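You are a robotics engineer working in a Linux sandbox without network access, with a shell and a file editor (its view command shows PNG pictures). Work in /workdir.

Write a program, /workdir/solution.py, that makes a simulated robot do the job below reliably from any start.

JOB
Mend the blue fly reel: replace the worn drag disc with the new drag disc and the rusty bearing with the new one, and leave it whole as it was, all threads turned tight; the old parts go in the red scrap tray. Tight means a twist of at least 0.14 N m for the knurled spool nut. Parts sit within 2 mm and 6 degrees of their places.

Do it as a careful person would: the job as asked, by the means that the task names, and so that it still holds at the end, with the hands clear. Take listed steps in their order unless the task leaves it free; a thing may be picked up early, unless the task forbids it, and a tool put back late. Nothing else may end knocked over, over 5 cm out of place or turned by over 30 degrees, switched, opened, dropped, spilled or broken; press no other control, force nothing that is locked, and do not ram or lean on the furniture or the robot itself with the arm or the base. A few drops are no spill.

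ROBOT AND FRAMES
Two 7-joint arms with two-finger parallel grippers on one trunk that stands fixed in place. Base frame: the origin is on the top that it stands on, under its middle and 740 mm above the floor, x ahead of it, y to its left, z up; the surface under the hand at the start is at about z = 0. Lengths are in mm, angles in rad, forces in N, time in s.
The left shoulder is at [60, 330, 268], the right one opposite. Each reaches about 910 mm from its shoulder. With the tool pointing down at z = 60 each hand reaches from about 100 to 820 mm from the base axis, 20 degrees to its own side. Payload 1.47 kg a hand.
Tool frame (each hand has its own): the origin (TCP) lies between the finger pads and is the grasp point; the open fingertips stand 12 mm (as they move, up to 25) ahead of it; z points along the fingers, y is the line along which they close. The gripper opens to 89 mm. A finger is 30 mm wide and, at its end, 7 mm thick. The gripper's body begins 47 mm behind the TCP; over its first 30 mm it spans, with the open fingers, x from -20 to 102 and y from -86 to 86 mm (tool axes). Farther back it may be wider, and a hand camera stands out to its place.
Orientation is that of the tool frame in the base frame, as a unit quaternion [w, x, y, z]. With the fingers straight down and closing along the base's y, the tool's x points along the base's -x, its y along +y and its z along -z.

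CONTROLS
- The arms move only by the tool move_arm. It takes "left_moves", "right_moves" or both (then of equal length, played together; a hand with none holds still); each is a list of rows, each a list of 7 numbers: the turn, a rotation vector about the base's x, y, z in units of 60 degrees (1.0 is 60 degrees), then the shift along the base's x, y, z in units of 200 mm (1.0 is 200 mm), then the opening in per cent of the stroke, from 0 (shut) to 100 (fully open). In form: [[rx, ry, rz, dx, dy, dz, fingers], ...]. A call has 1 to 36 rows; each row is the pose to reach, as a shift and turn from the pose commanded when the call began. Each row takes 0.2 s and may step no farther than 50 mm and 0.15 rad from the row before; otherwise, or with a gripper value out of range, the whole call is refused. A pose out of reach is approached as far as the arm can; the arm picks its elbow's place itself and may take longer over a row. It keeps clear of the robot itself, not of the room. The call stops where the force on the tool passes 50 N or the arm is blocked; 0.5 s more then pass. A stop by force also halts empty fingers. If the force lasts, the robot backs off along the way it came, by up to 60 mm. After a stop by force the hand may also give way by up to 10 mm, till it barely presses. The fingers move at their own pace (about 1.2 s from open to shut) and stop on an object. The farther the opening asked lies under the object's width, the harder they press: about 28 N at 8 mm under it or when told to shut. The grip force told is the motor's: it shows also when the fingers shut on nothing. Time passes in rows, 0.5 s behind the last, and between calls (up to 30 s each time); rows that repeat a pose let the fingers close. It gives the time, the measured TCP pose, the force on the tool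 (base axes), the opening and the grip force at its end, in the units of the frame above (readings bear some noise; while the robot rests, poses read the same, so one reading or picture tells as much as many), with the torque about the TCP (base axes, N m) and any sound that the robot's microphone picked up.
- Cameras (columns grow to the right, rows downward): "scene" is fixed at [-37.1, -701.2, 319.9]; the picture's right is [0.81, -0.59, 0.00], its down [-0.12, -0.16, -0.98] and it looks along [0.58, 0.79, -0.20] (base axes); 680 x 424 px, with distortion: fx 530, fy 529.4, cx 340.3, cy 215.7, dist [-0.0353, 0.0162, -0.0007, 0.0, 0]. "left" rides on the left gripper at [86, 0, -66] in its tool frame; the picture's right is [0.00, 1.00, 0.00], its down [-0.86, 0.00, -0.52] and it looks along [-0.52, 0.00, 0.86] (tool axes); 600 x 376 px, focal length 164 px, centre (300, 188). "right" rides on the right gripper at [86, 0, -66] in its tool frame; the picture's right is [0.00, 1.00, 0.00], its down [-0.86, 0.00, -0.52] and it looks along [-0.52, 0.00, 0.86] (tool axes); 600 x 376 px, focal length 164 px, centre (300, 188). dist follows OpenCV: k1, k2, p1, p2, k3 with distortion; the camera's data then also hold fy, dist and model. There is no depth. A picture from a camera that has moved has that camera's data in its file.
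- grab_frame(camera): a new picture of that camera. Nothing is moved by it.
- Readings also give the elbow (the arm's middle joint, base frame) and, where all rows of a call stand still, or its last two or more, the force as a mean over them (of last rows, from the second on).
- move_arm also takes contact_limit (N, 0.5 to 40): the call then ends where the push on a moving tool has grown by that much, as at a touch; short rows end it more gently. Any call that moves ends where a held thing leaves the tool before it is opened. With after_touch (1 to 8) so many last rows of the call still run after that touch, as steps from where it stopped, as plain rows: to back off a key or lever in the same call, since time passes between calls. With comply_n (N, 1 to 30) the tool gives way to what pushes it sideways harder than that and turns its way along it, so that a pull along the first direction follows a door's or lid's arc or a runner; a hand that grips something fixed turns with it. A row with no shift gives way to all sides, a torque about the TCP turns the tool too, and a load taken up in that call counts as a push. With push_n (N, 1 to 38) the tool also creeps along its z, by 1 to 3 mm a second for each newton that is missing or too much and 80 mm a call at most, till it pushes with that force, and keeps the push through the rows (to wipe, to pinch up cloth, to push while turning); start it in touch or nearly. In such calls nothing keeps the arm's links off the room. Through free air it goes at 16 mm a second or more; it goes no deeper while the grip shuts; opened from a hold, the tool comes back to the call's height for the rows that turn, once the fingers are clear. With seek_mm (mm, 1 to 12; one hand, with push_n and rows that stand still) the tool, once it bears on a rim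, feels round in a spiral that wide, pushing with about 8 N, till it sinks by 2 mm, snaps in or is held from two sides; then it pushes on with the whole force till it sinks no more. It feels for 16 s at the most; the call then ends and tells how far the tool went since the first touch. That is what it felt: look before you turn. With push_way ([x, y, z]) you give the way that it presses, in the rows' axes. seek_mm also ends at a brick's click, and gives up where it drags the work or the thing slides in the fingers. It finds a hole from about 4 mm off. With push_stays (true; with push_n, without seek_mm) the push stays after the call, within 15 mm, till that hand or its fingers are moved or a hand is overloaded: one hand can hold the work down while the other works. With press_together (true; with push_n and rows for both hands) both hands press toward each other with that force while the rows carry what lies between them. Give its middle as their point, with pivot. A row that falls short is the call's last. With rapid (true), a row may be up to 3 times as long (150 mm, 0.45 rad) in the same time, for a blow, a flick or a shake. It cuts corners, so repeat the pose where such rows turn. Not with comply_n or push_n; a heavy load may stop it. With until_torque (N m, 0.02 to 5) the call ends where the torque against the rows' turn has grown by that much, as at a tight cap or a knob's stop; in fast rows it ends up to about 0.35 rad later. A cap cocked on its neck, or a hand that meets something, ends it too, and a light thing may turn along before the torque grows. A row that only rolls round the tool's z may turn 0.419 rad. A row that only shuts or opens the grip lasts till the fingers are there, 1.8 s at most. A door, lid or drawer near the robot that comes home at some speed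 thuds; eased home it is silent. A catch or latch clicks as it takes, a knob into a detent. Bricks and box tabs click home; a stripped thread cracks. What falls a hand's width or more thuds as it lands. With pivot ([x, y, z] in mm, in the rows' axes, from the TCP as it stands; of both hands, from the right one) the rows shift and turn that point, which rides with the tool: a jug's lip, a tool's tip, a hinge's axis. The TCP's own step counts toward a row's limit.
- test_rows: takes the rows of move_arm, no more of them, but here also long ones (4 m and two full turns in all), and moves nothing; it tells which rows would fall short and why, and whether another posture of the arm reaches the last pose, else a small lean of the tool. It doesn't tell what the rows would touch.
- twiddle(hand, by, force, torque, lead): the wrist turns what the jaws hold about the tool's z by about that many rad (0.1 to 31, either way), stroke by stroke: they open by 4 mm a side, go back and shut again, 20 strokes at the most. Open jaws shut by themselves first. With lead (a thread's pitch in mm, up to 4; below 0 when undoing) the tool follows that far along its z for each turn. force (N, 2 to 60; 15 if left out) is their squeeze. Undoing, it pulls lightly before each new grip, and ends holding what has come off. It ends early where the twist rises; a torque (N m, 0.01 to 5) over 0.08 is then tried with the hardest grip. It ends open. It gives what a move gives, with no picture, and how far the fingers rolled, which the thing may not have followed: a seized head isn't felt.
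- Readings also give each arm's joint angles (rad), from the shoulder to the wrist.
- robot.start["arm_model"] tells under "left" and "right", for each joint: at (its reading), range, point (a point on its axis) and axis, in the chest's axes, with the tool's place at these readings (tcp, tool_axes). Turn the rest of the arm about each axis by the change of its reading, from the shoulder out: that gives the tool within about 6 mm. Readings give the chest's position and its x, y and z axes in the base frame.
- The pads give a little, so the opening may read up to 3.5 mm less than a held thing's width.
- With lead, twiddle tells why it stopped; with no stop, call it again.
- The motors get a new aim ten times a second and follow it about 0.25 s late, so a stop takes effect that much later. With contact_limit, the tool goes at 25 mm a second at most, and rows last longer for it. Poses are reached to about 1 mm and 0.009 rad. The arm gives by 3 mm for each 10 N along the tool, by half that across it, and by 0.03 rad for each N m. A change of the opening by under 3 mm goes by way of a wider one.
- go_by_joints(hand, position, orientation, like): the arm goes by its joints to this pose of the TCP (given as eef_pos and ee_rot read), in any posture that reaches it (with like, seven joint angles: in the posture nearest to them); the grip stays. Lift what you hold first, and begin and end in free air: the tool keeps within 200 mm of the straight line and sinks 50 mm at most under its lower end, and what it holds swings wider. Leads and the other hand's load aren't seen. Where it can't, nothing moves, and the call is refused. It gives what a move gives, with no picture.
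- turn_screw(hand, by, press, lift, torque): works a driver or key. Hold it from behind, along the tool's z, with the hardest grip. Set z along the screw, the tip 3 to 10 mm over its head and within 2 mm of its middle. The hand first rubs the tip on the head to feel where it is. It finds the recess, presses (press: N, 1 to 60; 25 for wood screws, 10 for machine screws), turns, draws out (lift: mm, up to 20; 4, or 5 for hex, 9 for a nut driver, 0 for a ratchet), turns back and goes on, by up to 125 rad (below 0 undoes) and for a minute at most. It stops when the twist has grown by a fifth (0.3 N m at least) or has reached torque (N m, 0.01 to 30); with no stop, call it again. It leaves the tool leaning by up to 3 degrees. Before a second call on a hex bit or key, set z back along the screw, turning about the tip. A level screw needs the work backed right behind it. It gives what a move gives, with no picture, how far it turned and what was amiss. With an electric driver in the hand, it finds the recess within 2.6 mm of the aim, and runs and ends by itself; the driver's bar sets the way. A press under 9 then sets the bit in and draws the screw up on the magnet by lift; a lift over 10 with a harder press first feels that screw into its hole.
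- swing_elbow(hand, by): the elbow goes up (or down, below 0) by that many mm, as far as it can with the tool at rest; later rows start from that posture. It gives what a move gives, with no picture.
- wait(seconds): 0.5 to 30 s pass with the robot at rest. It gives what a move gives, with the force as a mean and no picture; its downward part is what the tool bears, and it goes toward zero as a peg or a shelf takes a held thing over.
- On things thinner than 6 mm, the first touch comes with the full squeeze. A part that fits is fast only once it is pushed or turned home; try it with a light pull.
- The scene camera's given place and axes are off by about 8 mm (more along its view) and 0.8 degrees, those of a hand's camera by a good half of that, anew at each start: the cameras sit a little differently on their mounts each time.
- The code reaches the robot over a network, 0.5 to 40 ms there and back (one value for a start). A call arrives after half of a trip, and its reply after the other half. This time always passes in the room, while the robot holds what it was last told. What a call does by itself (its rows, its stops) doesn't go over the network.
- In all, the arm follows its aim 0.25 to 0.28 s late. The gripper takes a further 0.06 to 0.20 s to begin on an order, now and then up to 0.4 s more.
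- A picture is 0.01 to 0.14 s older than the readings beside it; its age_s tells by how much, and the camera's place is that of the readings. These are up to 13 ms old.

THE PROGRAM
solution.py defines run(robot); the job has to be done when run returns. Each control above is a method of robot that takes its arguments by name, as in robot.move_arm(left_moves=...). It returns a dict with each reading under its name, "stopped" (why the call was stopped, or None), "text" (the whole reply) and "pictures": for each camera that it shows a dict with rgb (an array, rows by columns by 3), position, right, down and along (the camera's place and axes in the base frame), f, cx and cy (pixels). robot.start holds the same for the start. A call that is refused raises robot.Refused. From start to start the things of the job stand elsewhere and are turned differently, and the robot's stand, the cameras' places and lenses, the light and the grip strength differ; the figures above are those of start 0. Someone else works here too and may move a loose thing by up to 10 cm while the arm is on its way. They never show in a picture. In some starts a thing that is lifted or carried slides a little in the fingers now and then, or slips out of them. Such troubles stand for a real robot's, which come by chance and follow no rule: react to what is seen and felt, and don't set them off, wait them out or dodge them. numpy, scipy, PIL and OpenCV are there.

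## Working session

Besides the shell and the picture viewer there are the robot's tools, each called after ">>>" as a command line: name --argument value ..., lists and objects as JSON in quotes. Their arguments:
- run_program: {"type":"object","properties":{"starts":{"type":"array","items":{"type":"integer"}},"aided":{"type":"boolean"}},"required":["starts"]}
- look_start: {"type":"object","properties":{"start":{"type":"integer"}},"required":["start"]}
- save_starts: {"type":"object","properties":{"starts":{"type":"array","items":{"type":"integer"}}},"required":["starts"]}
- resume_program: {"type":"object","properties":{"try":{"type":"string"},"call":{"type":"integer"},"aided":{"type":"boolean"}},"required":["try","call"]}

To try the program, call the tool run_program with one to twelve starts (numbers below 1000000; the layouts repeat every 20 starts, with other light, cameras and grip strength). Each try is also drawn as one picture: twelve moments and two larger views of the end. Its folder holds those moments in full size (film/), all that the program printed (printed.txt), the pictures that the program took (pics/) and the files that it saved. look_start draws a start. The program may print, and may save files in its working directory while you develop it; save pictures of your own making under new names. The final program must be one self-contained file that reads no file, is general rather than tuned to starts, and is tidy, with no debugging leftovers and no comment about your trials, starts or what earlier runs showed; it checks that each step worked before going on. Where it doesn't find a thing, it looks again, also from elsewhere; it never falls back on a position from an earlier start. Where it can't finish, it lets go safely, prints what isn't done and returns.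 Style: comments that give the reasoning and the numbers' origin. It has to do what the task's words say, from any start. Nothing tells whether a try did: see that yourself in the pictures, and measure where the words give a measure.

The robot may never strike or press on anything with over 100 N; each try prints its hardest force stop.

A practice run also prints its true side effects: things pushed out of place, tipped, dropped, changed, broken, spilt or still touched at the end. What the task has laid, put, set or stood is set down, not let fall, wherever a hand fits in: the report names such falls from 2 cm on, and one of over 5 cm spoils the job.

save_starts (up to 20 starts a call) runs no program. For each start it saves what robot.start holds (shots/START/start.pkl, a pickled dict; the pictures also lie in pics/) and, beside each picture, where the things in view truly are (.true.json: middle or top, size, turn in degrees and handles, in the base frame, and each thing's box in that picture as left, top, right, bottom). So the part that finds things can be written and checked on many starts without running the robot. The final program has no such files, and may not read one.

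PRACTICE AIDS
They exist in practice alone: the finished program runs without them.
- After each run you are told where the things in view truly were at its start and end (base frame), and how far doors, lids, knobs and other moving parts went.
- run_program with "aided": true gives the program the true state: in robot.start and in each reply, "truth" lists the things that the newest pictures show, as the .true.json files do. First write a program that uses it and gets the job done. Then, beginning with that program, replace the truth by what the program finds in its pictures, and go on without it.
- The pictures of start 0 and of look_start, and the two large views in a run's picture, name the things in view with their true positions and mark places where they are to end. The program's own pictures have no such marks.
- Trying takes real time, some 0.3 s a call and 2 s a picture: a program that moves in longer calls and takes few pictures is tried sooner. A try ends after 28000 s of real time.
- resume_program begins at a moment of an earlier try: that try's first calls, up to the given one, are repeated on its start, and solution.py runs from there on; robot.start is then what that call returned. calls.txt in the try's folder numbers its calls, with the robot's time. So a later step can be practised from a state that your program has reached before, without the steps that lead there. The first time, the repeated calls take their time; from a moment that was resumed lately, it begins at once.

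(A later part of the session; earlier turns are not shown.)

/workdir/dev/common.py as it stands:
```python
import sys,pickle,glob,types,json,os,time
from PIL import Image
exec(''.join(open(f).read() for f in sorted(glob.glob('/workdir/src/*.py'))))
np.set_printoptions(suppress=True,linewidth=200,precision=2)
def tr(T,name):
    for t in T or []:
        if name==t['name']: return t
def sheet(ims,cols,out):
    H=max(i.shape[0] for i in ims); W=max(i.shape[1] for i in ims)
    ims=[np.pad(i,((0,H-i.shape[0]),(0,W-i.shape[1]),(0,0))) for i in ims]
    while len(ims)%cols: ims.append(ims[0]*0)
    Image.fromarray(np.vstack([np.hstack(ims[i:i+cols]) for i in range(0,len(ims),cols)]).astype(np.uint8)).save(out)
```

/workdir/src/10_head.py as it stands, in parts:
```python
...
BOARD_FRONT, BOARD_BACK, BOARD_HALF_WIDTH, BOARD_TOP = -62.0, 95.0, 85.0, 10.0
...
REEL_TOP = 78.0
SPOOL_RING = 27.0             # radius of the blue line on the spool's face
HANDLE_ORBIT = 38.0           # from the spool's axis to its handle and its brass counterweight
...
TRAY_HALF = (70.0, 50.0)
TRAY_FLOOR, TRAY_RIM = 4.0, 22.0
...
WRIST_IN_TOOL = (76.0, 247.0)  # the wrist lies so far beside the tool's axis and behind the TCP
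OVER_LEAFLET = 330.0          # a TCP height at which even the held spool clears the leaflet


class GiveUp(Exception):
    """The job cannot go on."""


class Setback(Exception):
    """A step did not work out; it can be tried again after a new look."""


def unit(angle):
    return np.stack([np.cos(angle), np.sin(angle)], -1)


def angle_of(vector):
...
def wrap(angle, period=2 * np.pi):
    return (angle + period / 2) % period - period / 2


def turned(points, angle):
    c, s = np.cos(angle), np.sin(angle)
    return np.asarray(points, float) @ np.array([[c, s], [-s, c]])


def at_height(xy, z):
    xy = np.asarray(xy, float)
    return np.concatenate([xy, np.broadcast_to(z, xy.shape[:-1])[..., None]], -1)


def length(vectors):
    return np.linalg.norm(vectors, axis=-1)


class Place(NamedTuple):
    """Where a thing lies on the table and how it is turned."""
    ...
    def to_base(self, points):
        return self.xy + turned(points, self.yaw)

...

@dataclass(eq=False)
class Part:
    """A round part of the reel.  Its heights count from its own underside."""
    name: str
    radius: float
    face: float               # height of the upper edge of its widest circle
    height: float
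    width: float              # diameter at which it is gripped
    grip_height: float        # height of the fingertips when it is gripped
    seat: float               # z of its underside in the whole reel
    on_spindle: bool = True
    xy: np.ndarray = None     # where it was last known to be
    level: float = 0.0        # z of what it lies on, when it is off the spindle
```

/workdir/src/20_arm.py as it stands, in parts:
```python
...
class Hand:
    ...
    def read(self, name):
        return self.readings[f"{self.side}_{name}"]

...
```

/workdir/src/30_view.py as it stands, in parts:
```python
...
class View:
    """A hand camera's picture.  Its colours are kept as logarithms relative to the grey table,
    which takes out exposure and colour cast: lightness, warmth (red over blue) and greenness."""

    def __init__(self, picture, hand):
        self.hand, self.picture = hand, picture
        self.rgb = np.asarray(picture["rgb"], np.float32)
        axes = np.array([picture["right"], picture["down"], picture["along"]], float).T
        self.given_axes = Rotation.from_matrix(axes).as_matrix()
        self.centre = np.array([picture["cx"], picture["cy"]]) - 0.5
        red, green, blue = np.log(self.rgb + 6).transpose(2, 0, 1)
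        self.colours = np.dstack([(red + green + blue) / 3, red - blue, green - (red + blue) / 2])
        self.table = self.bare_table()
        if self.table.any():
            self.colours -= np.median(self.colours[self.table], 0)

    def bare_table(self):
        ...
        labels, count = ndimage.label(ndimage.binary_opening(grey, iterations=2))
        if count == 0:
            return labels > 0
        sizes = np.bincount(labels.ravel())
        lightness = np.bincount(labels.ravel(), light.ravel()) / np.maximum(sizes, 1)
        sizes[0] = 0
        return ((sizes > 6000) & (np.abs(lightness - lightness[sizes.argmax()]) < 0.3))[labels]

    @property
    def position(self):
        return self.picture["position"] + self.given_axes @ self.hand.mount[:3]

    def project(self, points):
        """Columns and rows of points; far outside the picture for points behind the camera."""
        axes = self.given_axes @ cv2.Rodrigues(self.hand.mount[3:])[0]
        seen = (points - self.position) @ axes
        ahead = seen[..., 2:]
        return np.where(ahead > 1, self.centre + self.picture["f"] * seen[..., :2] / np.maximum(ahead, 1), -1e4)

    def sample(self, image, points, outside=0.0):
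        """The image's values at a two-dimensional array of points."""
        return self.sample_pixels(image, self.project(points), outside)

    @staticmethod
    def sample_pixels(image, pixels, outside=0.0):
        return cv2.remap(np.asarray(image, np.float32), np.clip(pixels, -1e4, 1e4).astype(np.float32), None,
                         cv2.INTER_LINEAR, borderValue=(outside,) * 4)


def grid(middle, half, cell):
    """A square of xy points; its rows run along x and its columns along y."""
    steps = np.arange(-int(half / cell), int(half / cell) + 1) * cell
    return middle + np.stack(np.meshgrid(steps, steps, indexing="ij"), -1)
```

```bash
cd /workdir; grep -v '   T ' runs/008_start0/printed.txt | grep -v '^go\|^pic' | cut -c1-420 | head -60; python - <<'E'
import pickle
S=pickle.load(open('/workdir/shots/3/start.pkl','rb'))
print(S.keys()); 
for s in ('right','left'):
  m=S['arm_model'][s]
  print(m)
E
```

```text
      > the right tool went since the first touch: [-0.5, 0.1, -1.0]
bottom 23.9
      > the right tool went since the first touch: [-0.3, -1.4, -0.6]
      > stopped in row 2 (right hand): it sank and bears again, or is held from two sides; the commanded pose is now the measured one
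bottom 33.400000000000006
      > the right tool went since the first touch: [-3.3, -1.6, -29.1]
      > stopped in row 2 (right hand): it sank and bears again, or is held from two sides; the commanded pose is now the measured one
bottom 45.900000000000006
      > the right tool went since the first touch: [-1.0, -2.0, -21.8]
      > stopped in row 2 (right hand): it sank and bears again, or is held from two sides; the commanded pose is now the measured one
bottom 27.6
      > the right tool went since the first touch: [-0.2, 0.0, -0.6]
      > stopped in row 2 (right hand): it sank and bears again, or is held from two sides; the commanded pose is now the measured one
twiddle 549.3 [347.9, 0.7, 96.2] [-0.4 -0.2 69.4] F [-0.5, -0.3, -0.5] T [0.01, 0.02, 0.01] gap 41.3 0.0 None
      > fingers rolled: 17.802
      > strokes: 7
twiddle 610.6 [348.0, 0.2, 92.6] [-0.3  0.9 79. ] F [-0.1, -0.3, -1.0] T [0.03, -0.02, -0.01] gap 41.3 0.0 None
      > fingers rolled: 15.533
      > strokes: 6
twiddle 633.8 [348.0, 0.2, 91.9] [  0.4   0.5 170.4] F [-0.4, -0.1, -0.4] T [0.01, 0.0, -0.01] gap 40.8 0.1 the twist at the wrist rose to the torque asked for
      > fingers rolled: 1.117
      > strokes: 3
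      > stopped: the twist at the wrist rose to the torque asked for
      > stopped in row 3 (right hand): the torque grew by the amount asked; the commanded pose is now the measured one
wait 637.7 [347.9, 0.2, 91.9] [  0.4   0.5 169.9] F [-0.5, -0.7, 1.3] T [0.02, 0.02, 0.02] gap 28.2 25.1 None
dict_keys(['stopped', 'text', 'clock', 'left_eef_pos', 'left_ee_rot', 'left_ft_force', 'left_wrist_torque', 'left_finger_gap', 'left_finger_force', 'left_joint angles', 'left_elbow', 'right_eef_pos', 'right_ee_rot', 'right_ft_force', 'right_wrist_torque', 'right_finger_gap', 'right_finger_force', 'right_joint angles', 'right_elbow', 'chest position', 'chest axes', 'pictures', 'arm_model'])
{'at': [1.35298, -0.62832, -0.77283, 2.12302, -0.42429, 1.5043, -2.42688], 'range': [[-3.05433, 3.05433], [-2.02458, 2.05949], [-3.05433, 3.05433], [-0.05236, 3.15905], [-3.05433, 3.05433], [-1.65806, 3.10669], [-3.05433, 3.05433]], 'point': [[60.0, -330.0, 0.0], [60.0, -330.0, 0.0], [22.8, -498.1, 237.1], [65.1, -476.4, 259.2], [347.6, -273.3, 307.0], [347.6, -273.3, 307.0], [405.1, -223.5, 210.1]], 'axis': [[0.0, 0.0, 1.0], [-0.9764, 0.2161, 0.0], [-0.127, -0.5738, 0.8091], [-0.577, 0.7062, 0.4103], [0.7535, 0.6541, -0.0661], [-0.6555, 0.7552, -0.0005], [0.0005, -0.0002, -1.0]], 'slides': [False, False, False, False, False, False, False], 'tcp': [405.2, -223.6, 60.3], 'tool_axes': [[-1.0, -0.0001, -0.0005], [-0.0001, 1.0, -0.0002], [0.0005, -0.0002, -1.0]]}
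{'at': [1.07634, -0.56374, -0.42534, 2.1759, -0.22305, 1.49034, -2.41205], 'range': [[-3.05433, 3.05433], [-2.02458, 2.05949], [-3.05433, 3.05433], [-0.05236, 3.15905], [-3.05433, 3.05433], [-1.65806, 3.10669], [-3.05433, 3.05433]], 'point': [[60.0, 330.0, 0.0], [60.0, 330.0, 0.0], [-14.3, 467.8, 247.7], [24.0, 442.5, 273.3], [294.5, 223.8, 321.0], [294.5, 223.8, 321.0], [351.2, 173.2, 224.0]], 'axis': [[0.0, 0.0, -1.0], [0.8802, 0.4745, 0.0], [0.2535, -0.4703, -0.8453], [0.6364, 0.7392, -0.2204], [-0.7434, 0.664, 0.0805], [0.6661, 0.7458, 0.0], [0.0, -0.0001, 1.0]], 'slides': [False, False, False, False, False, False, False], 'tcp': [351.2, 173.2, 74.2], 'tool_axes': [[-1.0, -0.0005, 0.0], [-0.0005, 1.0, 0.0001], [0.0, 0.0001, -1.0]]}
```

```bash
cd /workdir; python - <<'E'
import re
s=open('src/10_head.py').read()
s=s.replace('''OVER_LEAFLET = 330.0          # a TCP height at which even the held spool clears the leaflet
''','''OVER_LEAFLET = 330.0          # a TCP height at which even the held spool clears the leaflet
CAMERA_OUT = 86.0             # from the tool's axis to the hand camera

# Colours as ranges of lightness, warmth and greenness beside the grey table (see View).  They are
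# wide enough for both the lamp's glare and the hand's shadow.
WOOD = ((-0.4, 1.0), (0.22, 0.9), (0.0, 0.2))
CORK = ((-0.8, 1.2), (0.3, 1.1), (-0.04, 0.17))
BLUE = ((-2.5, 1.5), (-3.0, -0.35), (-0.2, 0.25))
SEAL = ((-0.6, 1.5), (-1.0, -0.1), (-0.3, 0.05))
RED = ((-1.5, 1.0), (0.6, 3.0), (-1.0, -0.22))
BRASS = ((-2.0, 1.5), (0.3, 3.0), (0.17, 1.0))
ORANGE = ((-1.8, 1.0), (0.35, 2.5), (-0.25, 0.1))
RUST = ((-3.0, -0.15), (0.3, 1.6), (-0.26, 0.05))
WORN = ((-3.0, -0.35), (0.0, 0.8), (-0.12, 0.1))
''')
i=s.index('@dataclass(eq=False)')
s=s[:i]+'''@dataclass(eq=False)
class Part:
    """A round part of the reel.  Its heights count from its own underside."""
    name: str
    radius: float
    face: float               # height of the upper edge of its widest circle
    height: float
    width: float              # diameter at which it is gripped
    grip_height: float        # height of the fingertips when it is gripped
    seat: float               # z of its underside in the whole reel
    colour: tuple
    band: tuple               # the radii between which its face has that colour
    rings: tuple = ()         # radii of further edges on its face
    period: float = 0.0       # the turn after which it sits the same again; 0 if any turn will do
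    on_spindle: bool = True
    xy: np.ndarray = None     # where it was last known to be
    level: float = 0.0        # z of its underside there
    yaw: float = 0.0          # how far it is turned from the way it sits in the reel

    @property
    def foot(self):
        return at_height(self.xy, self.level)


def reel_parts():
    """The five parts in the order in which they come off, and then the two new ones."""
    bearing = dict(radius=11.0, face=7.0, height=7.0, width=22.0, grip_height=1.3, seat=45.3)
    disc = dict(radius=25.0, face=9.0, height=9.0, width=50.0, grip_height=1.6, seat=25.0, band=(13, 23))
    return [
        Part("spool nut", 14.0, 12.0, 12.0, 28.0, 4.0, 66.0, BLUE, (0, 12)),
        Part("spool", 50.0, 28.0, 48.0, 25.0, 30.0, 28.0, ORANGE, (35, 41), (26.0, 28.0), 2 * np.pi),
        Part("rusty bearing", **bearing, colour=RUST, band=(5, 10)),
        Part("clutch plate", 23.5, 4.0, 11.0, 18.7, 5.5, 34.0, BRASS, (11, 21), (), 2 * np.pi),
        Part("worn drag disc", **disc, colour=WORN),
        Part("new drag disc", **disc, colour=CORK, rings=(11.0,), period=np.pi / 2, on_spindle=False),
        Part("new bearing", **bearing, colour=SEAL, band=(5, 9), rings=(5.7, 8.2), on_spindle=False)]


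'''
open('src/10_head.py','w').write(s)

s=open('src/30_view.py').read()
s=s.replace('''        if self.table.any():
            self.colours -= np.median(self.colours[self.table], 0)
''','''        weight = self.table[..., None] + np.float32(1e-6)
        sums = np.dstack([self.colours * weight, weight])
        sums = ndimage.uniform_filter(sums, (91, 91, 1)) + 0.05 * sums.mean((0, 1))
        self.colours -= sums[..., :3] / sums[..., 3:]
''')
s=s.replace('''relative to the grey table,
    which takes out exposure and colour cast: lightness, warmth (red over blue) and greenness."""''','''relative to the table nearby,
    which takes out light and colour cast: lightness, warmth (red over blue) and greenness."""''')
s=s.replace('''    @property
    def position(self):
        return self.picture["position"]''','''    def match(self, colour):
        """How well each pixel fits a colour, from 0 to 1."""
        low, high = np.float32(colour).T
        inside = np.minimum(self.colours - low, high - self.colours) / np.float32([0.2, 0.15, 0.06])
        return np.clip(inside.min(-1) + 0.5, 0, 1)

    @property
    def position(self):
        return self.picture["position"]''')
s=s.replace('''    def sample(self, image, points, outside=0.0):
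        """The image's values at a two-dimensional array of points."""
        return self.sample_pixels(image, self.project(points), outside)

    @staticmethod
    def sample_pixels(image, pixels, outside=0.0):
        return cv2.remap(np.asarray(image, np.float32), np.clip(pixels, -1e4, 1e4).astype(np.float32), None,
                         cv2.INTER_LINEAR, borderValue=(outside,) * 4)
''','''    def pixel_size(self, point):
        return max((point - self.position) @ self.given_axes[:, 2], 1.0) / self.picture["f"]

    def shows(self, points):
        return bool((np.abs(self.project(points) - self.centre) < self.centre - 2).all())

    def sample(self, image, points):
        """The image's values at a two-dimensional array of points."""
        return sample_pixels(image, self.project(points))


def sample_pixels(image, pixels):
    return cv2.remap(np.float32(image), np.float32(np.clip(pixels, -1e4, 1e4)), None, cv2.INTER_LINEAR)
''')
s+='''def rays(count):
    return unit(np.arange(count) * 2 * np.pi / count)


def ring_mean(field, inner, outer, cell):
    """For each cell of a grid, the field's mean over a ring round it."""
    radii = length(grid(0.0, outer + cell, cell))
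    kernel = np.clip(np.minimum(radii - inner, outer - radii) / cell + 0.5, 0, 1)
    return cv2.filter2D(field, -1, kernel / kernel.sum(), borderType=cv2.BORDER_CONSTANT)


'''
open('src/30_view.py','w').write(s)
E
cat > src/40_find.py <<'E'
def board_outline(count=24):
    """Points on the edge of the board's top, in the reel's frame, and their outward directions."""
    corners = np.array([(BOARD_FRONT, -1), (BOARD_BACK, -1), (BOARD_BACK, 1), (BOARD_FRONT, 1)])
    corners[:, 1] *= BOARD_HALF_WIDTH
    sides = np.roll(corners, -1, 0) - corners
    points = (corners[:, None] + np.linspace(0.04, 0.96, count)[:, None] * sides[:, None]).reshape(-1, 2)
    outward = np.repeat(turned(sides / length(sides)[:, None], -np.pi / 2), count, 0)
    open_to_view = (outward[:, 0] < 0.5) | (np.abs(points[:, 1]) > 60)      # the block hides the rest
    return points[open_to_view], outward[open_to_view]


def spot_reel(view):
    """The reel to a few mm, and a merit: a blue nut, with wood and then table round it."""
    cell = 3.0
    cells = grid(view.position[:2], 1.4 * view.position[2], cell)
    wood = view.match(WOOD)
    blue = view.sample(view.match(BLUE), at_height(cells, REEL_TOP - 5))
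    merit = ((ring_mean(blue, 0, 13, cell) - ring_mean(blue, 20, 32, cell))
             * ring_mean(view.sample(wood, at_height(cells, BOARD_TOP)), 60, 85, cell)
             * ring_mean(view.sample(view.table, at_height(cells, 0.0)), 110, 130, cell))
    nut = cells.reshape(-1, 2)[merit.argmax()]
    # The nut stands off the board's middle, so the board's outline gives the reel's turn.
    points, outward = board_outline()
    middles = grid(nut, 9.0, 1.5).reshape(-1, 1, 2)
    best = []
    for yaw in np.radians(np.arange(-180, 180, 2)):
        inside, outside = (view.sample(wood, at_height(middles + turned(points + k * outward, yaw), BOARD_TOP))
                           for k in (-3, 3))
        step = (inside - outside).mean(1)
        best.append((step.max(), Place(middles[step.argmax(), 0], yaw)))
    return max(best, key=lambda found: found[0])


def trace_reel(view, reel, reach):
    """Finds the board's edge and the spool's blue line within reach pixels of where they belong.
    Gives their points in the reel's frame, the pixels found, and the directions across them."""
    steps = np.arange(-reach - 2, reach + 2.1, 0.25)
    woodiness = view.rgb[..., 0] - 0.5 * view.rgb[..., 2]
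    redness = np.log(view.rgb[..., 0] + 8)
    found = []
    for (points, outward), z, image, order in ((board_outline(), BOARD_TOP, -woodiness, 1),
                                               ((SPOOL_RING * rays(48), rays(48)), SPOOL_FACE, redness, 2)):
        pixels, beside = (view.project(at_height(reel.to_base(p), z))
                          for p in (points, points + 0.1 * turned(outward, np.pi / 2)))
        across = turned(beside - pixels, np.pi / 2) / length(beside - pixels)[:, None]
        profiles = sample_pixels(image, pixels[:, None] + steps[:, None] * across[:, None])
        strength = ndimage.gaussian_filter1d(profiles, 3, order=order)
        peak = strength[:, 8:-8].argmax(1) + 8
        before, top, after = (strength[np.arange(len(peak)), peak + k] for k in (-1, 0, 1))
        offset = steps[peak] + 0.125 * (before - after) / np.minimum(before - 2 * top + after, -1e-9)
        clear = (top >= np.maximum(before, after)) & (top > 0.3 * np.median(top))
        found.append((at_height(points, z)[clear], (pixels + offset[:, None] * across)[clear], across[clear]))
    return [np.concatenate(column) for column in zip(*found)]


def calibrate(hand, views):
    """Fits the reel's place and the camera's mount to views from several sides.  A wrong mount
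    makes the reel seem to move with the hand, which is what tells the two apart.  Gives the place
    and the typical misfit in pixels."""
    def misfits(values):
        hand.mount = values[3:] * MOUNT_SPREAD
        reel = Place(values[:2], values[2])
        return np.concatenate([
            ((view.project(at_height(reel.to_base(points[:, :2]), points[:, 2])) - pixels) * across).sum(1)
            for view, (points, pixels, across) in zip(views, traces)] + [0.2 * values[3:]])

    places = [spot_reel(view)[1] for view in views]
    values = np.array([*places[0].xy, places[0].yaw, *hand.mount / MOUNT_SPREAD])
    for reach in (5, 3, 2, 1.5):
        traces = [trace_reel(view, place, reach) for view, place in zip(views, places)]
        values = least_squares(misfits, values, loss="soft_l1" if reach == 5 else "cauchy",
                               f_scale=reach / 8, x_scale="jac").x
        places = [Place(values[:2], values[2])] * len(views)
    return places[0], np.median(np.abs(misfits(values)))


def spot_tray(view):
    """The tray's place, if the whole of it is in view.  Its footprint is where the picture is red
    both at the table's height and at the rim's."""
    cell = 2.0
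    cells = grid(view.position[:2], 1.4 * view.position[2], cell)
    red = ndimage.binary_fill_holes(ndimage.binary_closing(view.match(RED) > 0.5, iterations=2))
    footprint = np.minimum(*(view.sample(red, at_height(cells, z)) for z in (TRAY_FLOOR, TRAY_RIM))) > 0.5
    labels, count = ndimage.label(footprint)
    if count == 0:
        return None
    largest = labels == np.bincount(labels[footprint]).argmax()
    middle, sides, angle = cv2.minAreaRect(np.float32(cells[largest]))
    if np.abs(np.sort(sides)[::-1] / 2 - TRAY_HALF).max() > 7:
        return None
    return Place(np.array(middle), np.radians(angle + 90 * (sides[1] > sides[0])))


def edge_steps(view, part, feet):
    """The colour steps across a part's outline and rings, if its underside were at each of the
    feet.  On the side towards the camera the outline is the lower edge, not the upper one."""
    around = rays(48)
    middle = feet.mean(0)
    near_side = around @ (view.position - middle)[:2] > part.radius
    circles = [(part.radius, np.where(near_side, 0.0, part.face))]
    circles += [(radius, part.face) for radius in (part.radius, *part.rings)]
    half = 0.7 * view.pixel_size(middle)
    return np.stack([length(np.subtract(*(view.sample(view.rgb, feet[:, None] + at_height((radius + k) * around, z))
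                                          for k in (-half, half)))) for radius, z in circles], 1)


def fit_part(view, part, foot, reach, upright=False):
    """Shifts a part's foot by up to reach, sideways or else up and down, till its edges fit."""
    coarse = 0.7 * view.pixel_size(foot)
    for half, cell in ((reach, coarse), (coarse, coarse / 6)):
        shifts = grid(0.0, half, cell)
        feet = foot + (shifts[:, 0, :1] * [0, 0, 1] if upright else at_height(shifts.reshape(-1, 2), 0.0))
        foot = feet[np.sqrt(edge_steps(view, part, feet) + 5).mean((1, 2)).argmax()]
    return foot


def likeness(view, part, foot):
    """From 0 to 1: the share of the part's outline that shows, and of its band that has its colour."""
    band = foot + at_height(np.linspace(*part.band, 5)[:, None, None] * rays(48), part.face)
    if not view.shows(band):
        return 0.0
    coloured = view.sample(view.match(part.colour), band).mean()
    return float(min(1.0, coloured / 0.4) * np.minimum(edge_steps(view, part, foot[None])[0, 0] / 12, 1).mean())


def spot_part(view, part, level_at):
    """The places in view that look most like the part, each as its likeness and its foot."""
    cell = max(1.5, view.position[2] / 200)
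    cells = grid(view.position[:2], 1.4 * view.position[2], cell)
    level = level_at(cells)
    coloured = view.sample(view.match(part.colour), at_height(cells, level + part.face))
    merit = ring_mean(coloured, *part.band, cell) - ring_mean(coloured, part.radius + 2, part.radius + 9, cell)
    # A part on the table has table round it, unlike its picture on the leaflet.
    bare = ring_mean(view.sample(view.table, at_height(cells, 0.0)), part.radius + 14, part.radius + 26, cell)
    merit[(level == 0) & (bare < 0.4)] = 0
    peaks = np.argwhere((merit == ndimage.maximum_filter(merit, int(2 * part.radius / cell))) & (merit > 0.15))
    found = []
    for peak in sorted(map(tuple, peaks), key=lambda peak: -merit[peak])[:4]:
        foot = fit_part(view, part, at_height(cells[peak], level[peak]), 6.0)
        found.append((likeness(view, part, foot) * min(1.0, merit[peak] / 0.3), foot))
    return sorted(found, key=lambda pair: -pair[0])


def square_turn(view, disc):
    """The direction of the sides of a disc's square hole, and how plainly it shows.  The hole's
    corners reach into the steel hub, four times in a round."""
    angles = np.arange(72) * 2 * np.pi / 72
    hole, corners, hub = (view.sample(view.rgb[..., 2], disc.foot + at_height(
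        np.linspace(*radii, 6)[:, None, None] * unit(angles), 7.0)) for radii in ((1, 4.5), (6.5, 9), (9, 10)))
    wave = (corners * np.exp(4j * angles)).mean() * np.sign(hub.mean() - hole.mean())
    return np.angle(wave) / 4, abs(wave)


def spool_turn(view, spool):
    """The direction of the spool's black handle, which has the brass counterweight opposite."""
    angles = np.radians(np.arange(360))
    across = np.linspace(-3, 3, 5)[:, None, None]
    weight = view.sample(view.colours[..., 2], spool.foot + at_height(
        -(HANDLE_ORBIT + across) * unit(angles), spool.face + 3)).mean(0)
    handle = np.mean([view.sample(view.colours[..., 0], spool.foot + at_height(
        (HANDLE_ORBIT + across) * unit(angles), spool.face + up)) for up in (4, 10, 16)], (0, 1))
    return angles[ndimage.gaussian_filter1d(3 * weight - handle, 4, mode="wrap").argmax()]


E
python - <<'E'
s=open('/workdir/src/10_head.py').read()
s=s.replace("SPOOL_RING = 27.0 ","SPOOL_FACE = 56.0\nSPOOL_RING = 27.0 ")
s=s.replace("# from the tool's axis to the hand camera\n","# from the tool's axis to the hand camera\nMOUNT_SPREAD = np.array([4.0] * 3 + [0.008] * 3)     # how far that camera may sit off, as told\n")
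open('/workdir/src/10_head.py','w').write(s)
E
cat >> dev/common.py <<'E'
TN={'spool nut':'knurled spool nut','spool':'reel spool'}
def fakehand(m=None): return types.SimpleNamespace(mount=np.zeros(6) if m is None else np.array(m,float))
def start_truth(i):
    T={}
    for c in ('scene','left','right'):
        for t in json.load(open(f'/workdir/shots/{i}/pics/000_{c}.true.json'))['things']: T[t['name']]=t
    return T
M0=[2.1,-2.1,-7,*np.radians([.45,-.46,-.39])]
E
cat > dev/t_start.py <<'E'
exec(open('/workdir/dev/common.py').read())
parts=reel_parts()
for i in sorted(int(x) for x in os.listdir('shots')):
    S=pickle.load(open(f'shots/{i}/start.pkl','rb')); T=start_truth(i)
    for side in ('right','left'):
        t0=time.time()
        v=View(S['pictures'][side],fakehand())
        m,p=spot_reel(v)
        out=f"{i:2d} {side[0]} reel {m:.2f} {np.round(p.xy-T['reel spool']['centre'][:2])} {np.degrees(wrap(p.yaw-np.radians(T['reel spool']['yaw']+90))):.0f}".ljust(36)
        t=spot_tray(v)
        out+=(f" tray {np.round(t.xy-T['scrap tray']['centre'][:2])} {np.degrees(wrap(t.yaw-np.radians(T['scrap tray']['yaw']),np.pi)):.0f}" if t else ' tray -').ljust(22)
        for part in parts:
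            f=spot_part(v,part,lambda c:c[...,0]*0)
            for l,foot in f:
                tt=T.get(part.name)
                e=length(foot[:2]-tt['centre'][:2]) if tt else 999
                if e<20: 
                    out+=f" | {part.name[4:8]} {l:.2f} e{e:.0f}"
                    if 'disc' in part.name:
                        part.xy=foot[:2]; a,s=square_turn(v,part); out+=f" sq{np.degrees(wrap(a-np.radians(tt['yaw']),np.pi/2)):.0f}/{s:.0f}"
                elif l>0.4: out+=f" | FALSE {part.name} {l:.2f} {np.round(foot[:2])}"
        print(out,'%.1fs'%(time.time()-t0))
E
python dev/t_start.py
```

```text
 0 r reel 0.83 [7. 2.] 0             tray [10.  2.] 0      | FALSE spool 0.75 [342. -40.] | FALSE spool 0.65 [341.  32.] | FALSE spool 0.55 [396. -72.] | FALSE rusty bearing 0.68 [ 689. -358.] | FALSE worn drag disc 0.67 [ 702. -366.] | drag 1.00 e8 sq-2/7 | FALSE new drag disc 0.86 [429. -62.] | FALSE new drag disc 0.81 [431.  65.] | FALSE new drag disc 0.75 [319. -60.] | bear 1.00 e10 | FALSE new bearing 0.42 [ 371. -236.] 2.0s
 0 l reel 0.75 [-3. -3.] 0           tray [-2. -4.] -0     | FALSE spool 0.72 [327.  47.] | FALSE spool 0.69 [396.  44.] | FALSE rusty bearing 0.68 [688. 413.] | FALSE worn drag disc 0.67 [700. 425.] | FALSE worn drag disc 0.51 [ 359. -229.] | drag 1.00 e5 sq11/2 | FALSE new drag disc 0.82 [308. -64.] | FALSE new drag disc 0.76 [418.  65.] | FALSE new drag disc 0.72 [308.  59.] | bear 1.00 e2 1.9s
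 1 r reel 0.60 [-13.   3.] 0         tray [-11.   2.] -1   | FALSE spool 0.74 [221. -43.] | FALSE spool 0.58 [283. -75.] | FALSE rusty bearing 0.60 [ 650. -512.] | FALSE clutch plate 0.63 [ 603. -557.] | FALSE worn drag disc 0.56 [ 659. -501.] | drag 1.00 e11 sq-1/11 | FALSE new drag disc 0.76 [310. -66.] | FALSE new drag disc 0.72 [198. -59.] | FALSE new drag disc 0.71 [ 569. -535.] | bear 1.00 e12 | FALSE new bearing 0.67 [ 214. -167.] | FALSE new bearing 0.64 [ 214. -167.] 2.0s
 1 l reel 0.87 [ 3. -1.] 0           tray [ 6. -5.] -0     | FALSE spool 0.68 [242.  47.] | FALSE spool 0.51 [299.  78.] | FALSE rusty bearing 0.66 [639. 337.] | FALSE worn drag disc 0.67 [653. 344.] | drag 1.00 e3 sq-1/5 | FALSE new drag disc 0.79 [214. -62.] | FALSE new drag disc 0.70 [323.  58.] | FALSE new drag disc 0.68 [215.  58.] | bear 0.95 e2 1.6s
 2 r reel 0.68 [6. 0.] 0             tray -                | FALSE spool 0.75 [ 249. -152.] | FALSE spool 0.63 [ 197. -171.] | FALSE clutch plate 0.83 [ 562. -632.] | FALSE worn drag disc 0.50 [282. -36.] | drag 1.00 e6 sq-1/26 | FALSE new drag disc 0.84 [ 275. -165.] | FALSE new drag disc 0.83 [ 167. -158.] | FALSE new drag disc 0.58 [ 528. -612.] 2.2s
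 2 l reel 0.83 [0. 0.] 0             tray [ 1. -2.] -1     | FALSE spool 0.69 [189. -66.] | FALSE spool 0.45 [ 188. -133.] | FALSE rusty bearing 0.43 [630. 464.] | FALSE clutch plate 0.44 [ 527. -636.] | drag 1.00 e1 sq1/5 | FALSE new drag disc 0.79 [271. -35.] | FALSE new drag disc 0.75 [160. -38.] | FALSE new drag disc 0.73 [ 159. -163.] 2.0s
 3 r reel 0.13 [ 175. -161.] 78      tray -                | FALSE clutch plate 0.85 [ 502. -550.] 1.7s
 3 l reel 0.35 [52. -1.] 2           tray [-4.  1.] -0     | FALSE spool 0.65 [204. -32.] | FALSE spool 0.60 [192.  73.] | FALSE new drag disc 0.71 [213.  68.] | FALSE new drag disc 0.48 [445. 718.] | FALSE new drag disc 0.45 [386. 718.] 1.8s
 4 r reel 0.88 [ 5. -5.] 0           tray -                | FALSE spool 0.80 [295. -46.] | FALSE spool 0.61 [343. -79.] | FALSE spool 0.40 [ 500. -316.] | FALSE rusty bearing 0.66 [ 680. -484.] | FALSE clutch plate 0.42 [ 629. -529.] | drag 1.00 e6 sq-2/23 | FALSE new drag disc 0.77 [264.  56.] | FALSE new drag disc 0.77 [374. -72.] | FALSE new drag disc 0.70 [266. -65.] | bear 1.00 e8 2.1s
 4 l reel 0.82 [10.  1.] 0           tray [ 4. -3.] -0     | FALSE spool 0.53 [352.  75.] | FALSE rusty bearing 0.64 [683. 358.] | FALSE worn drag disc 0.57 [697. 351.] | FALSE new drag disc 0.75 [374.  62.] | FALSE new drag disc 0.74 [377. -58.] | drag 0.00 e10 sq15/1 1.7s
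 5 r reel 0.64 [-4.  2.] 0           tray [-1.  5.] -0     | FALSE spool 0.70 [282. -45.] | FALSE spool 0.61 [342. -83.] | FALSE spool 0.52 [280.  33.] | FALSE new drag disc 0.82 [369. -61.] | FALSE new drag disc 0.76 [252.  64.] | FALSE new drag disc 0.74 [256. -61.] | drag 0.00 e5 sq-0/24 | bear 1.00 e5 2.0s
 5 l reel 0.77 [-3. -6.] 0           tray [ -3. -10.] -0   | FALSE spool 0.65 [274.  42.] | FALSE spool 0.50 [349.  69.] | FALSE rusty bearing 0.71 [668. 399.] | FALSE rusty bearing 0.68 [671. 376.] | FALSE worn drag disc 0.65 [680. 390.] | FALSE new drag disc 0.75 [366. -70.] | FALSE new drag disc 0.74 [367.  53.] | FALSE new drag disc 0.73 [258.  54.] | drag 0.00 e8 sq-2/7 | bear 1.00 e12 2.0s
 6 r reel 0.05 [ 167. -266.] -114    tray -                | FALSE spool 0.45 [ 524. -471.] | FALSE rusty bearing 0.68 [ 481. -457.] | FALSE rusty bearing 0.56 [ 499. -483.] | FALSE rusty bearing 0.47 [ 479. -481.] | FALSE worn drag disc 0.46 [ 147. -246.] | FALSE worn drag disc 0.46 [ 487. -471.] | drag 1.00 e8 sq-10/2 | FALSE new drag disc 0.81 [ 498. -664.] | FALSE new drag disc 0.71 [ 469. -579.] | bear 1.00 e8 2.5s
 6 l reel 0.07 [261.  97.] -92       tray -                | bear 0.00 e7 1.5s
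 7 r reel 0.59 [-10.  -4.] 0         tray -                | FALSE spool 0.71 [444.  22.] | FALSE spool 0.57 [424.  85.] | FALSE spool 0.45 [703. 150.] | FALSE rusty bearing 0.66 [654. 132.] | FALSE rusty bearing 0.59 [652. 157.] | FALSE rusty bearing 0.45 [209.  97.] | FALSE rusty bearing 0.44 [206.  97.] | FALSE worn drag disc 0.64 [663. 145.] | drag 1.00 e4 sq-5/0 | FALSE new drag disc 0.82 [434. 122.] | FALSE new drag disc 0.82 [561.   9.] | FALSE new drag disc 0.75 [434.  11.] | bear 1.00 e5 1.9s
 7 l reel 0.50 [ 1. -1.] 0           tray -                | FALSE spool 0.65 [441.  43.] | FALSE spool 0.54 [429. 105.] | FALSE spool 0.51 [238. 148.] | FALSE rusty bearing 0.40 [642.  32.] | FALSE worn drag disc 0.65 [660.  35.] | FALSE worn drag disc 0.44 [ 687. -147.] | drag 1.00 e5 sq10/1 | FALSE new drag disc 0.81 [438. 117.] | FALSE new drag disc 0.81 [567. 117.] | FALSE new drag disc 0.78 [444.   8.] | bear 1.00 e5 2.0s
 8 r reel 0.65 [-4.  3.] 0           tray -                | FALSE spool 0.80 [ 236. -149.] | FALSE spool 0.59 [ 288. -166.] | FALSE clutch plate 0.64 [ 612. -637.] | FALSE worn drag disc 0.72 [326. -30.] | drag 1.00 e3 sq-2/32 | FALSE new drag disc 0.79 [ 317. -163.] | FALSE new drag disc 0.78 [ 206. -158.] | FALSE new drag disc 0.75 [ 580. -624.] | bear 1.00 e4 | FALSE new bearing 1.00 [ 320. -433.] 2.1s
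 8 l reel 0.84 [ 2. -1.] 0           tray [ 3. -0.] -0     | FALSE spool 0.70 [296. -66.] | FALSE spool 0.70 [ 298. -134.] | drag 1.00 e3 sq-3/3 | FALSE new drag disc 0.71 [ 321. -167.] | FALSE new drag disc 0.68 [321. -40.] | FALSE new drag disc 0.45 [229. -26.] | bear 0.98 e5 2.0s
 9 r reel 0.62 [ 0. 10.] 0           tray -                | FALSE spool 0.67 [451.  30.] | FALSE spool 0.51 [426. 102.] | FALSE spool 0.43 [671. 149.] | FALSE rusty bearing 0.70 [ 639. -326.] | FALSE rusty bearing 0.51 [637. 139.] | FALSE rusty bearing 0.43 [682. 139.] | FALSE worn drag disc 0.57 [ 646. -338.] | FALSE worn drag disc 0.47 [642. 153.] | FALSE worn drag disc 0.44 [787. 306.] | drag 1.00 e10 sq0/5 | FALSE new drag disc 0.84 [563.  21.] | FALSE new drag disc 0.78 [438.  22.] | FALSE new drag disc 0.76 [432. 132.] | bear 0.99 e13 2.0s
 9 l reel 0.57 [ 6. -5.] 0           tray [11. -4.] 1      | FALSE spool 0.70 [444.  30.] | FALSE spool 0.69 [429.  95.] | FALSE rusty bearing 0.49 [ 695. -121.] | FALSE worn drag disc 0.66 [ 708. -140.] | drag 1.00 e7 sq0/7 | FALSE new drag disc 0.86 [440. 113.] | FALSE new drag disc 0.79 [446.   5.] | bear 0.99 e6 1.8s
10 r reel 0.78 [ 4. -2.] 0           tray [ 7. -2.] 0      | FALSE spool 0.75 [260. -92.] | FALSE spool 0.65 [ 193. -100.] | FALSE spool 0.42 [ 440. -335.] | FALSE clutch plate 0.75 [ 569. -628.] | FALSE clutch plate 0.60 [ 532. -591.] | drag 1.00 e6 sq-0/31 | FALSE new drag disc 0.90 [ 274. -114.] | FALSE new drag disc 0.84 [164.   9.] | FALSE new drag disc 0.77 [ 163. -115.] | bear 1.00 e5 1.9s
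10 l reel 0.53 [11.  2.] 0           tray [ 6. -4.] 1      | FALSE spool 0.58 [255.  30.] | FALSE spool 0.54 [266. -75.] | drag 1.00 e11 sq-1/14 | FALSE new drag disc 0.85 [277.  12.] | FALSE new drag disc 0.73 [ 278. -107.] | bear 0.96 e12 2.0s
11 r reel 0.76 [-3.  1.] 0           tray [-2.  1.] -0     | FALSE spool 0.73 [236.   7.] | FALSE spool 0.61 [290. -25.] | FALSE clutch plate 0.85 [ 606. -511.] | drag 1.00 e2 sq1/6 | FALSE new drag disc 0.78 [317.  -6.] | FALSE new drag disc 0.76 [207.  -8.] | FALSE new drag disc 0.71 [ 570. -469.] | bear 1.00 e4 2.0s
11 l reel 0.76 [ 1. -0.] 0           tray [0. 2.] 1        | FALSE spool 0.56 [297. 122.] | drag 1.00 e1 sq-10/3 | FALSE new drag disc 0.79 [319. 117.] | FALSE new drag disc 0.58 [289. -29.] | bear 1.00 e2 2.1s
12 r reel 0.90 [ 3. -4.] 0           tray [ 4. -9.] -0     | FALSE spool 0.72 [291. -97.] | FALSE spool 0.71 [240. -96.] | FALSE spool 0.41 [236. -19.] | FALSE rusty bearing 0.41 [ 668. -531.] | FALSE clutch plate 0.73 [ 602. -601.] | FALSE worn drag disc 0.61 [ 674. -519.] | drag 1.00 e4 sq1/30 | FALSE new drag disc 0.85 [215.   6.] | FALSE new drag disc 0.75 [ 213. -114.] | FALSE new drag disc 0.75 [ 321. -122.] | bear 1.00 e5 | FALSE new bearing 0.62 [ 201. -225.] 1.8s
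12 l reel 0.86 [-1.  0.] 0           tray [-1.  0.] 0      | FALSE spool 0.74 [234.  -8.] | FALSE spool 0.53 [309. -80.] | FALSE spool 0.51 [299.  26.] | FALSE rusty bearing 0.51 [679. 360.] | FALSE worn drag disc 0.48 [686. 349.] | drag 1.00 e1 sq-1/8 | FALSE new drag disc 0.82 [ 209. -111.] | FALSE new drag disc 0.71 [209.   9.] | FALSE new drag disc 0.70 [319.  19.] | bear 1.00 e2 1.6s
13 r reel 0.62 [6. 4.] 0             tray [5. 5.] 3        | FALSE spool 0.80 [ 245. -196.] | FALSE spool 0.66 [ 300. -219.] | FALSE clutch plate 0.99 [ 626. -703.] | drag 1.00 e7 sq-0/15 | FALSE new drag disc 0.82 [ 327. -213.] | FALSE new drag disc 0.78 [ 216. -206.] | FALSE new drag disc 0.73 [ 590. -679.] | bear 1.00 e7 | FALSE new bearing 0.56 [ 200. -125.] 1.7s
13 l reel 0.20 [62. -0.] 10          tray [-5. -3.] -1     | FALSE spool 0.77 [344. 126.] | FALSE spool 0.56 [ 313. -106.] | FALSE new drag disc 0.76 [ 311. -218.] | FALSE new drag disc 0.75 [312. -86.] 1.7s
14 r reel 0.67 [14. -9.] 0           tray -                | FALSE spool 0.62 [295. -81.] | FALSE rusty bearing 0.44 [ 690. -503.] | FALSE clutch plate 0.80 [ 625. -579.] | FALSE worn drag disc 0.52 [329.  45.] | FALSE new drag disc 0.79 [323. -76.] | FALSE new drag disc 0.55 [322.  59.] | drag 0.00 e9 sq-1/26 | bear 1.00 e9 | FALSE new bearing 0.71 [ 226. -202.] 2.1s
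14 l reel 0.18 [59.  0.] 2           tray [-10.  -0.] -0   | FALSE spool 0.55 [302. -42.] | FALSE rusty bearing 0.64 [666. 377.] | FALSE worn drag disc 0.65 [680. 385.] | FALSE new drag disc 0.80 [308. -71.] | FALSE new drag disc 0.70 [310.  61.] | bear 1.00 e17 1.9s
15 r reel 0.59 [-8. -1.] 0           tray -                | FALSE spool 0.73 [ 333. -149.] | FALSE spool 0.64 [ 278. -156.] | FALSE worn drag disc 0.59 [ 654. -643.] | drag 1.00 e4 sq-1/5 | FALSE new drag disc 0.86 [253. -33.] | FALSE new drag disc 0.81 [ 366. -165.] | FALSE new drag disc 0.74 [ 253. -157.] | bear 1.00 e4 1.9s
15 l reel 0.94 [ 0. -1.] 0           tray [-1. -5.] 0      | FALSE spool 0.74 [285. -58.] | FALSE spool 0.57 [351. -26.] | FALSE rusty bearing 0.75 [701. 339.] | FALSE rusty bearing 0.68 [701. 321.] | FALSE worn drag disc 0.67 [713. 330.] | drag 1.00 e2 sq5/2 | FALSE new drag disc 0.76 [ 370. -162.] | FALSE new drag disc 0.72 [262. -42.] | FALSE new drag disc 0.68 [370. -33.] | bear 1.00 e2 1.7s
16 r reel 0.74 [-6. -0.] 0           tray -                | FALSE spool 0.54 [ 339. -125.] | FALSE spool 0.47 [ 268. -109.] | FALSE rusty bearing 0.65 [ 653. -499.] | FALSE worn drag disc 0.67 [ 667. -506.] | drag 1.00 e4 sq1/16 | FALSE new drag disc 0.70 [ 255. -109.] | FALSE new drag disc 0.70 [365.  15.] | FALSE new drag disc 0.70 [ 365. -115.] | bear 1.00 e4 | FALSE new bearing 1.00 [ 255. -218.] 2.0s
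16 l reel 0.63 [-4. -4.] 2           tray [-5. -3.] 1      | FALSE spool 0.73 [284. -10.] | FALSE spool 0.52 [280. -88.] | FALSE spool 0.50 [348.  23.] | FALSE rusty bearing 0.70 [700. 337.] | FALSE worn drag disc 0.65 [710. 348.] | drag 1.00 e9 sq3/5 | FALSE new drag disc 0.83 [ 250. -119.] | FALSE new drag disc 0.77 [367.   8.] | FALSE new drag disc 0.72 [256.   4.] | bear 1.00 e9 2.1s
17 r reel 0.93 [ 1. -2.] 0           tray [-2. -9.] 1      | FALSE spool 0.72 [288.   1.] | FALSE spool 0.59 [345. -30.] | FALSE rusty bearing 0.63 [ 634. -361.] | FALSE clutch plate 0.50 [ 662. -495.] | FALSE worn drag disc 0.43 [ 641. -350.] | drag 1.00 e4 sq0/18 | FALSE new drag disc 0.75 [369. 109.] | FALSE new drag disc 0.73 [369. -19.] | FALSE new drag disc 0.69 [261. -12.] | bear 1.00 e1 1.9s
17 l reel 0.60 [-1. -6.] 0           tray [4. 5.] 1        | FALSE spool 0.76 [281.  96.] | FALSE spool 0.50 [352. 128.] | FALSE rusty bearing 0.60 [724. 529.] | FALSE worn drag disc 0.50 [731. 540.] | drag 1.00 e9 sq-4/1 | FALSE new drag disc 0.82 [374. 117.] | FALSE new drag disc 0.76 [377. -17.] | FALSE new drag disc 0.68 [260. 110.] | bear 1.00 e8 1.9s
19 r reel 0.47 [-6. 13.] 0           tray -                | FALSE spool 0.74 [ 232. -183.] | FALSE spool 0.74 [ 291. -206.] | FALSE clutch plate 0.89 [ 611. -703.] | FALSE worn drag disc 0.49 [329. -76.] | drag 1.00 e10 sq-2/21 | FALSE new drag disc 0.92 [ 317. -203.] | FALSE new drag disc 0.81 [ 204. -198.] | FALSE new drag disc 0.52 [200. -69.] 2.1s
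19 l reel 0.90 [-5. -1.] 0           tray [-5. -3.] -0     | FALSE spool 0.81 [ 292. -117.] | FALSE spool 0.63 [ 290. -179.] | FALSE rusty bearing 0.71 [662. 211.] | FALSE worn drag disc 0.53 [666. 196.] | drag 1.00 e6 sq1/10 | FALSE new drag disc 0.81 [314. -91.] | FALSE new drag disc 0.72 [ 314. -211.] 1.7s
```

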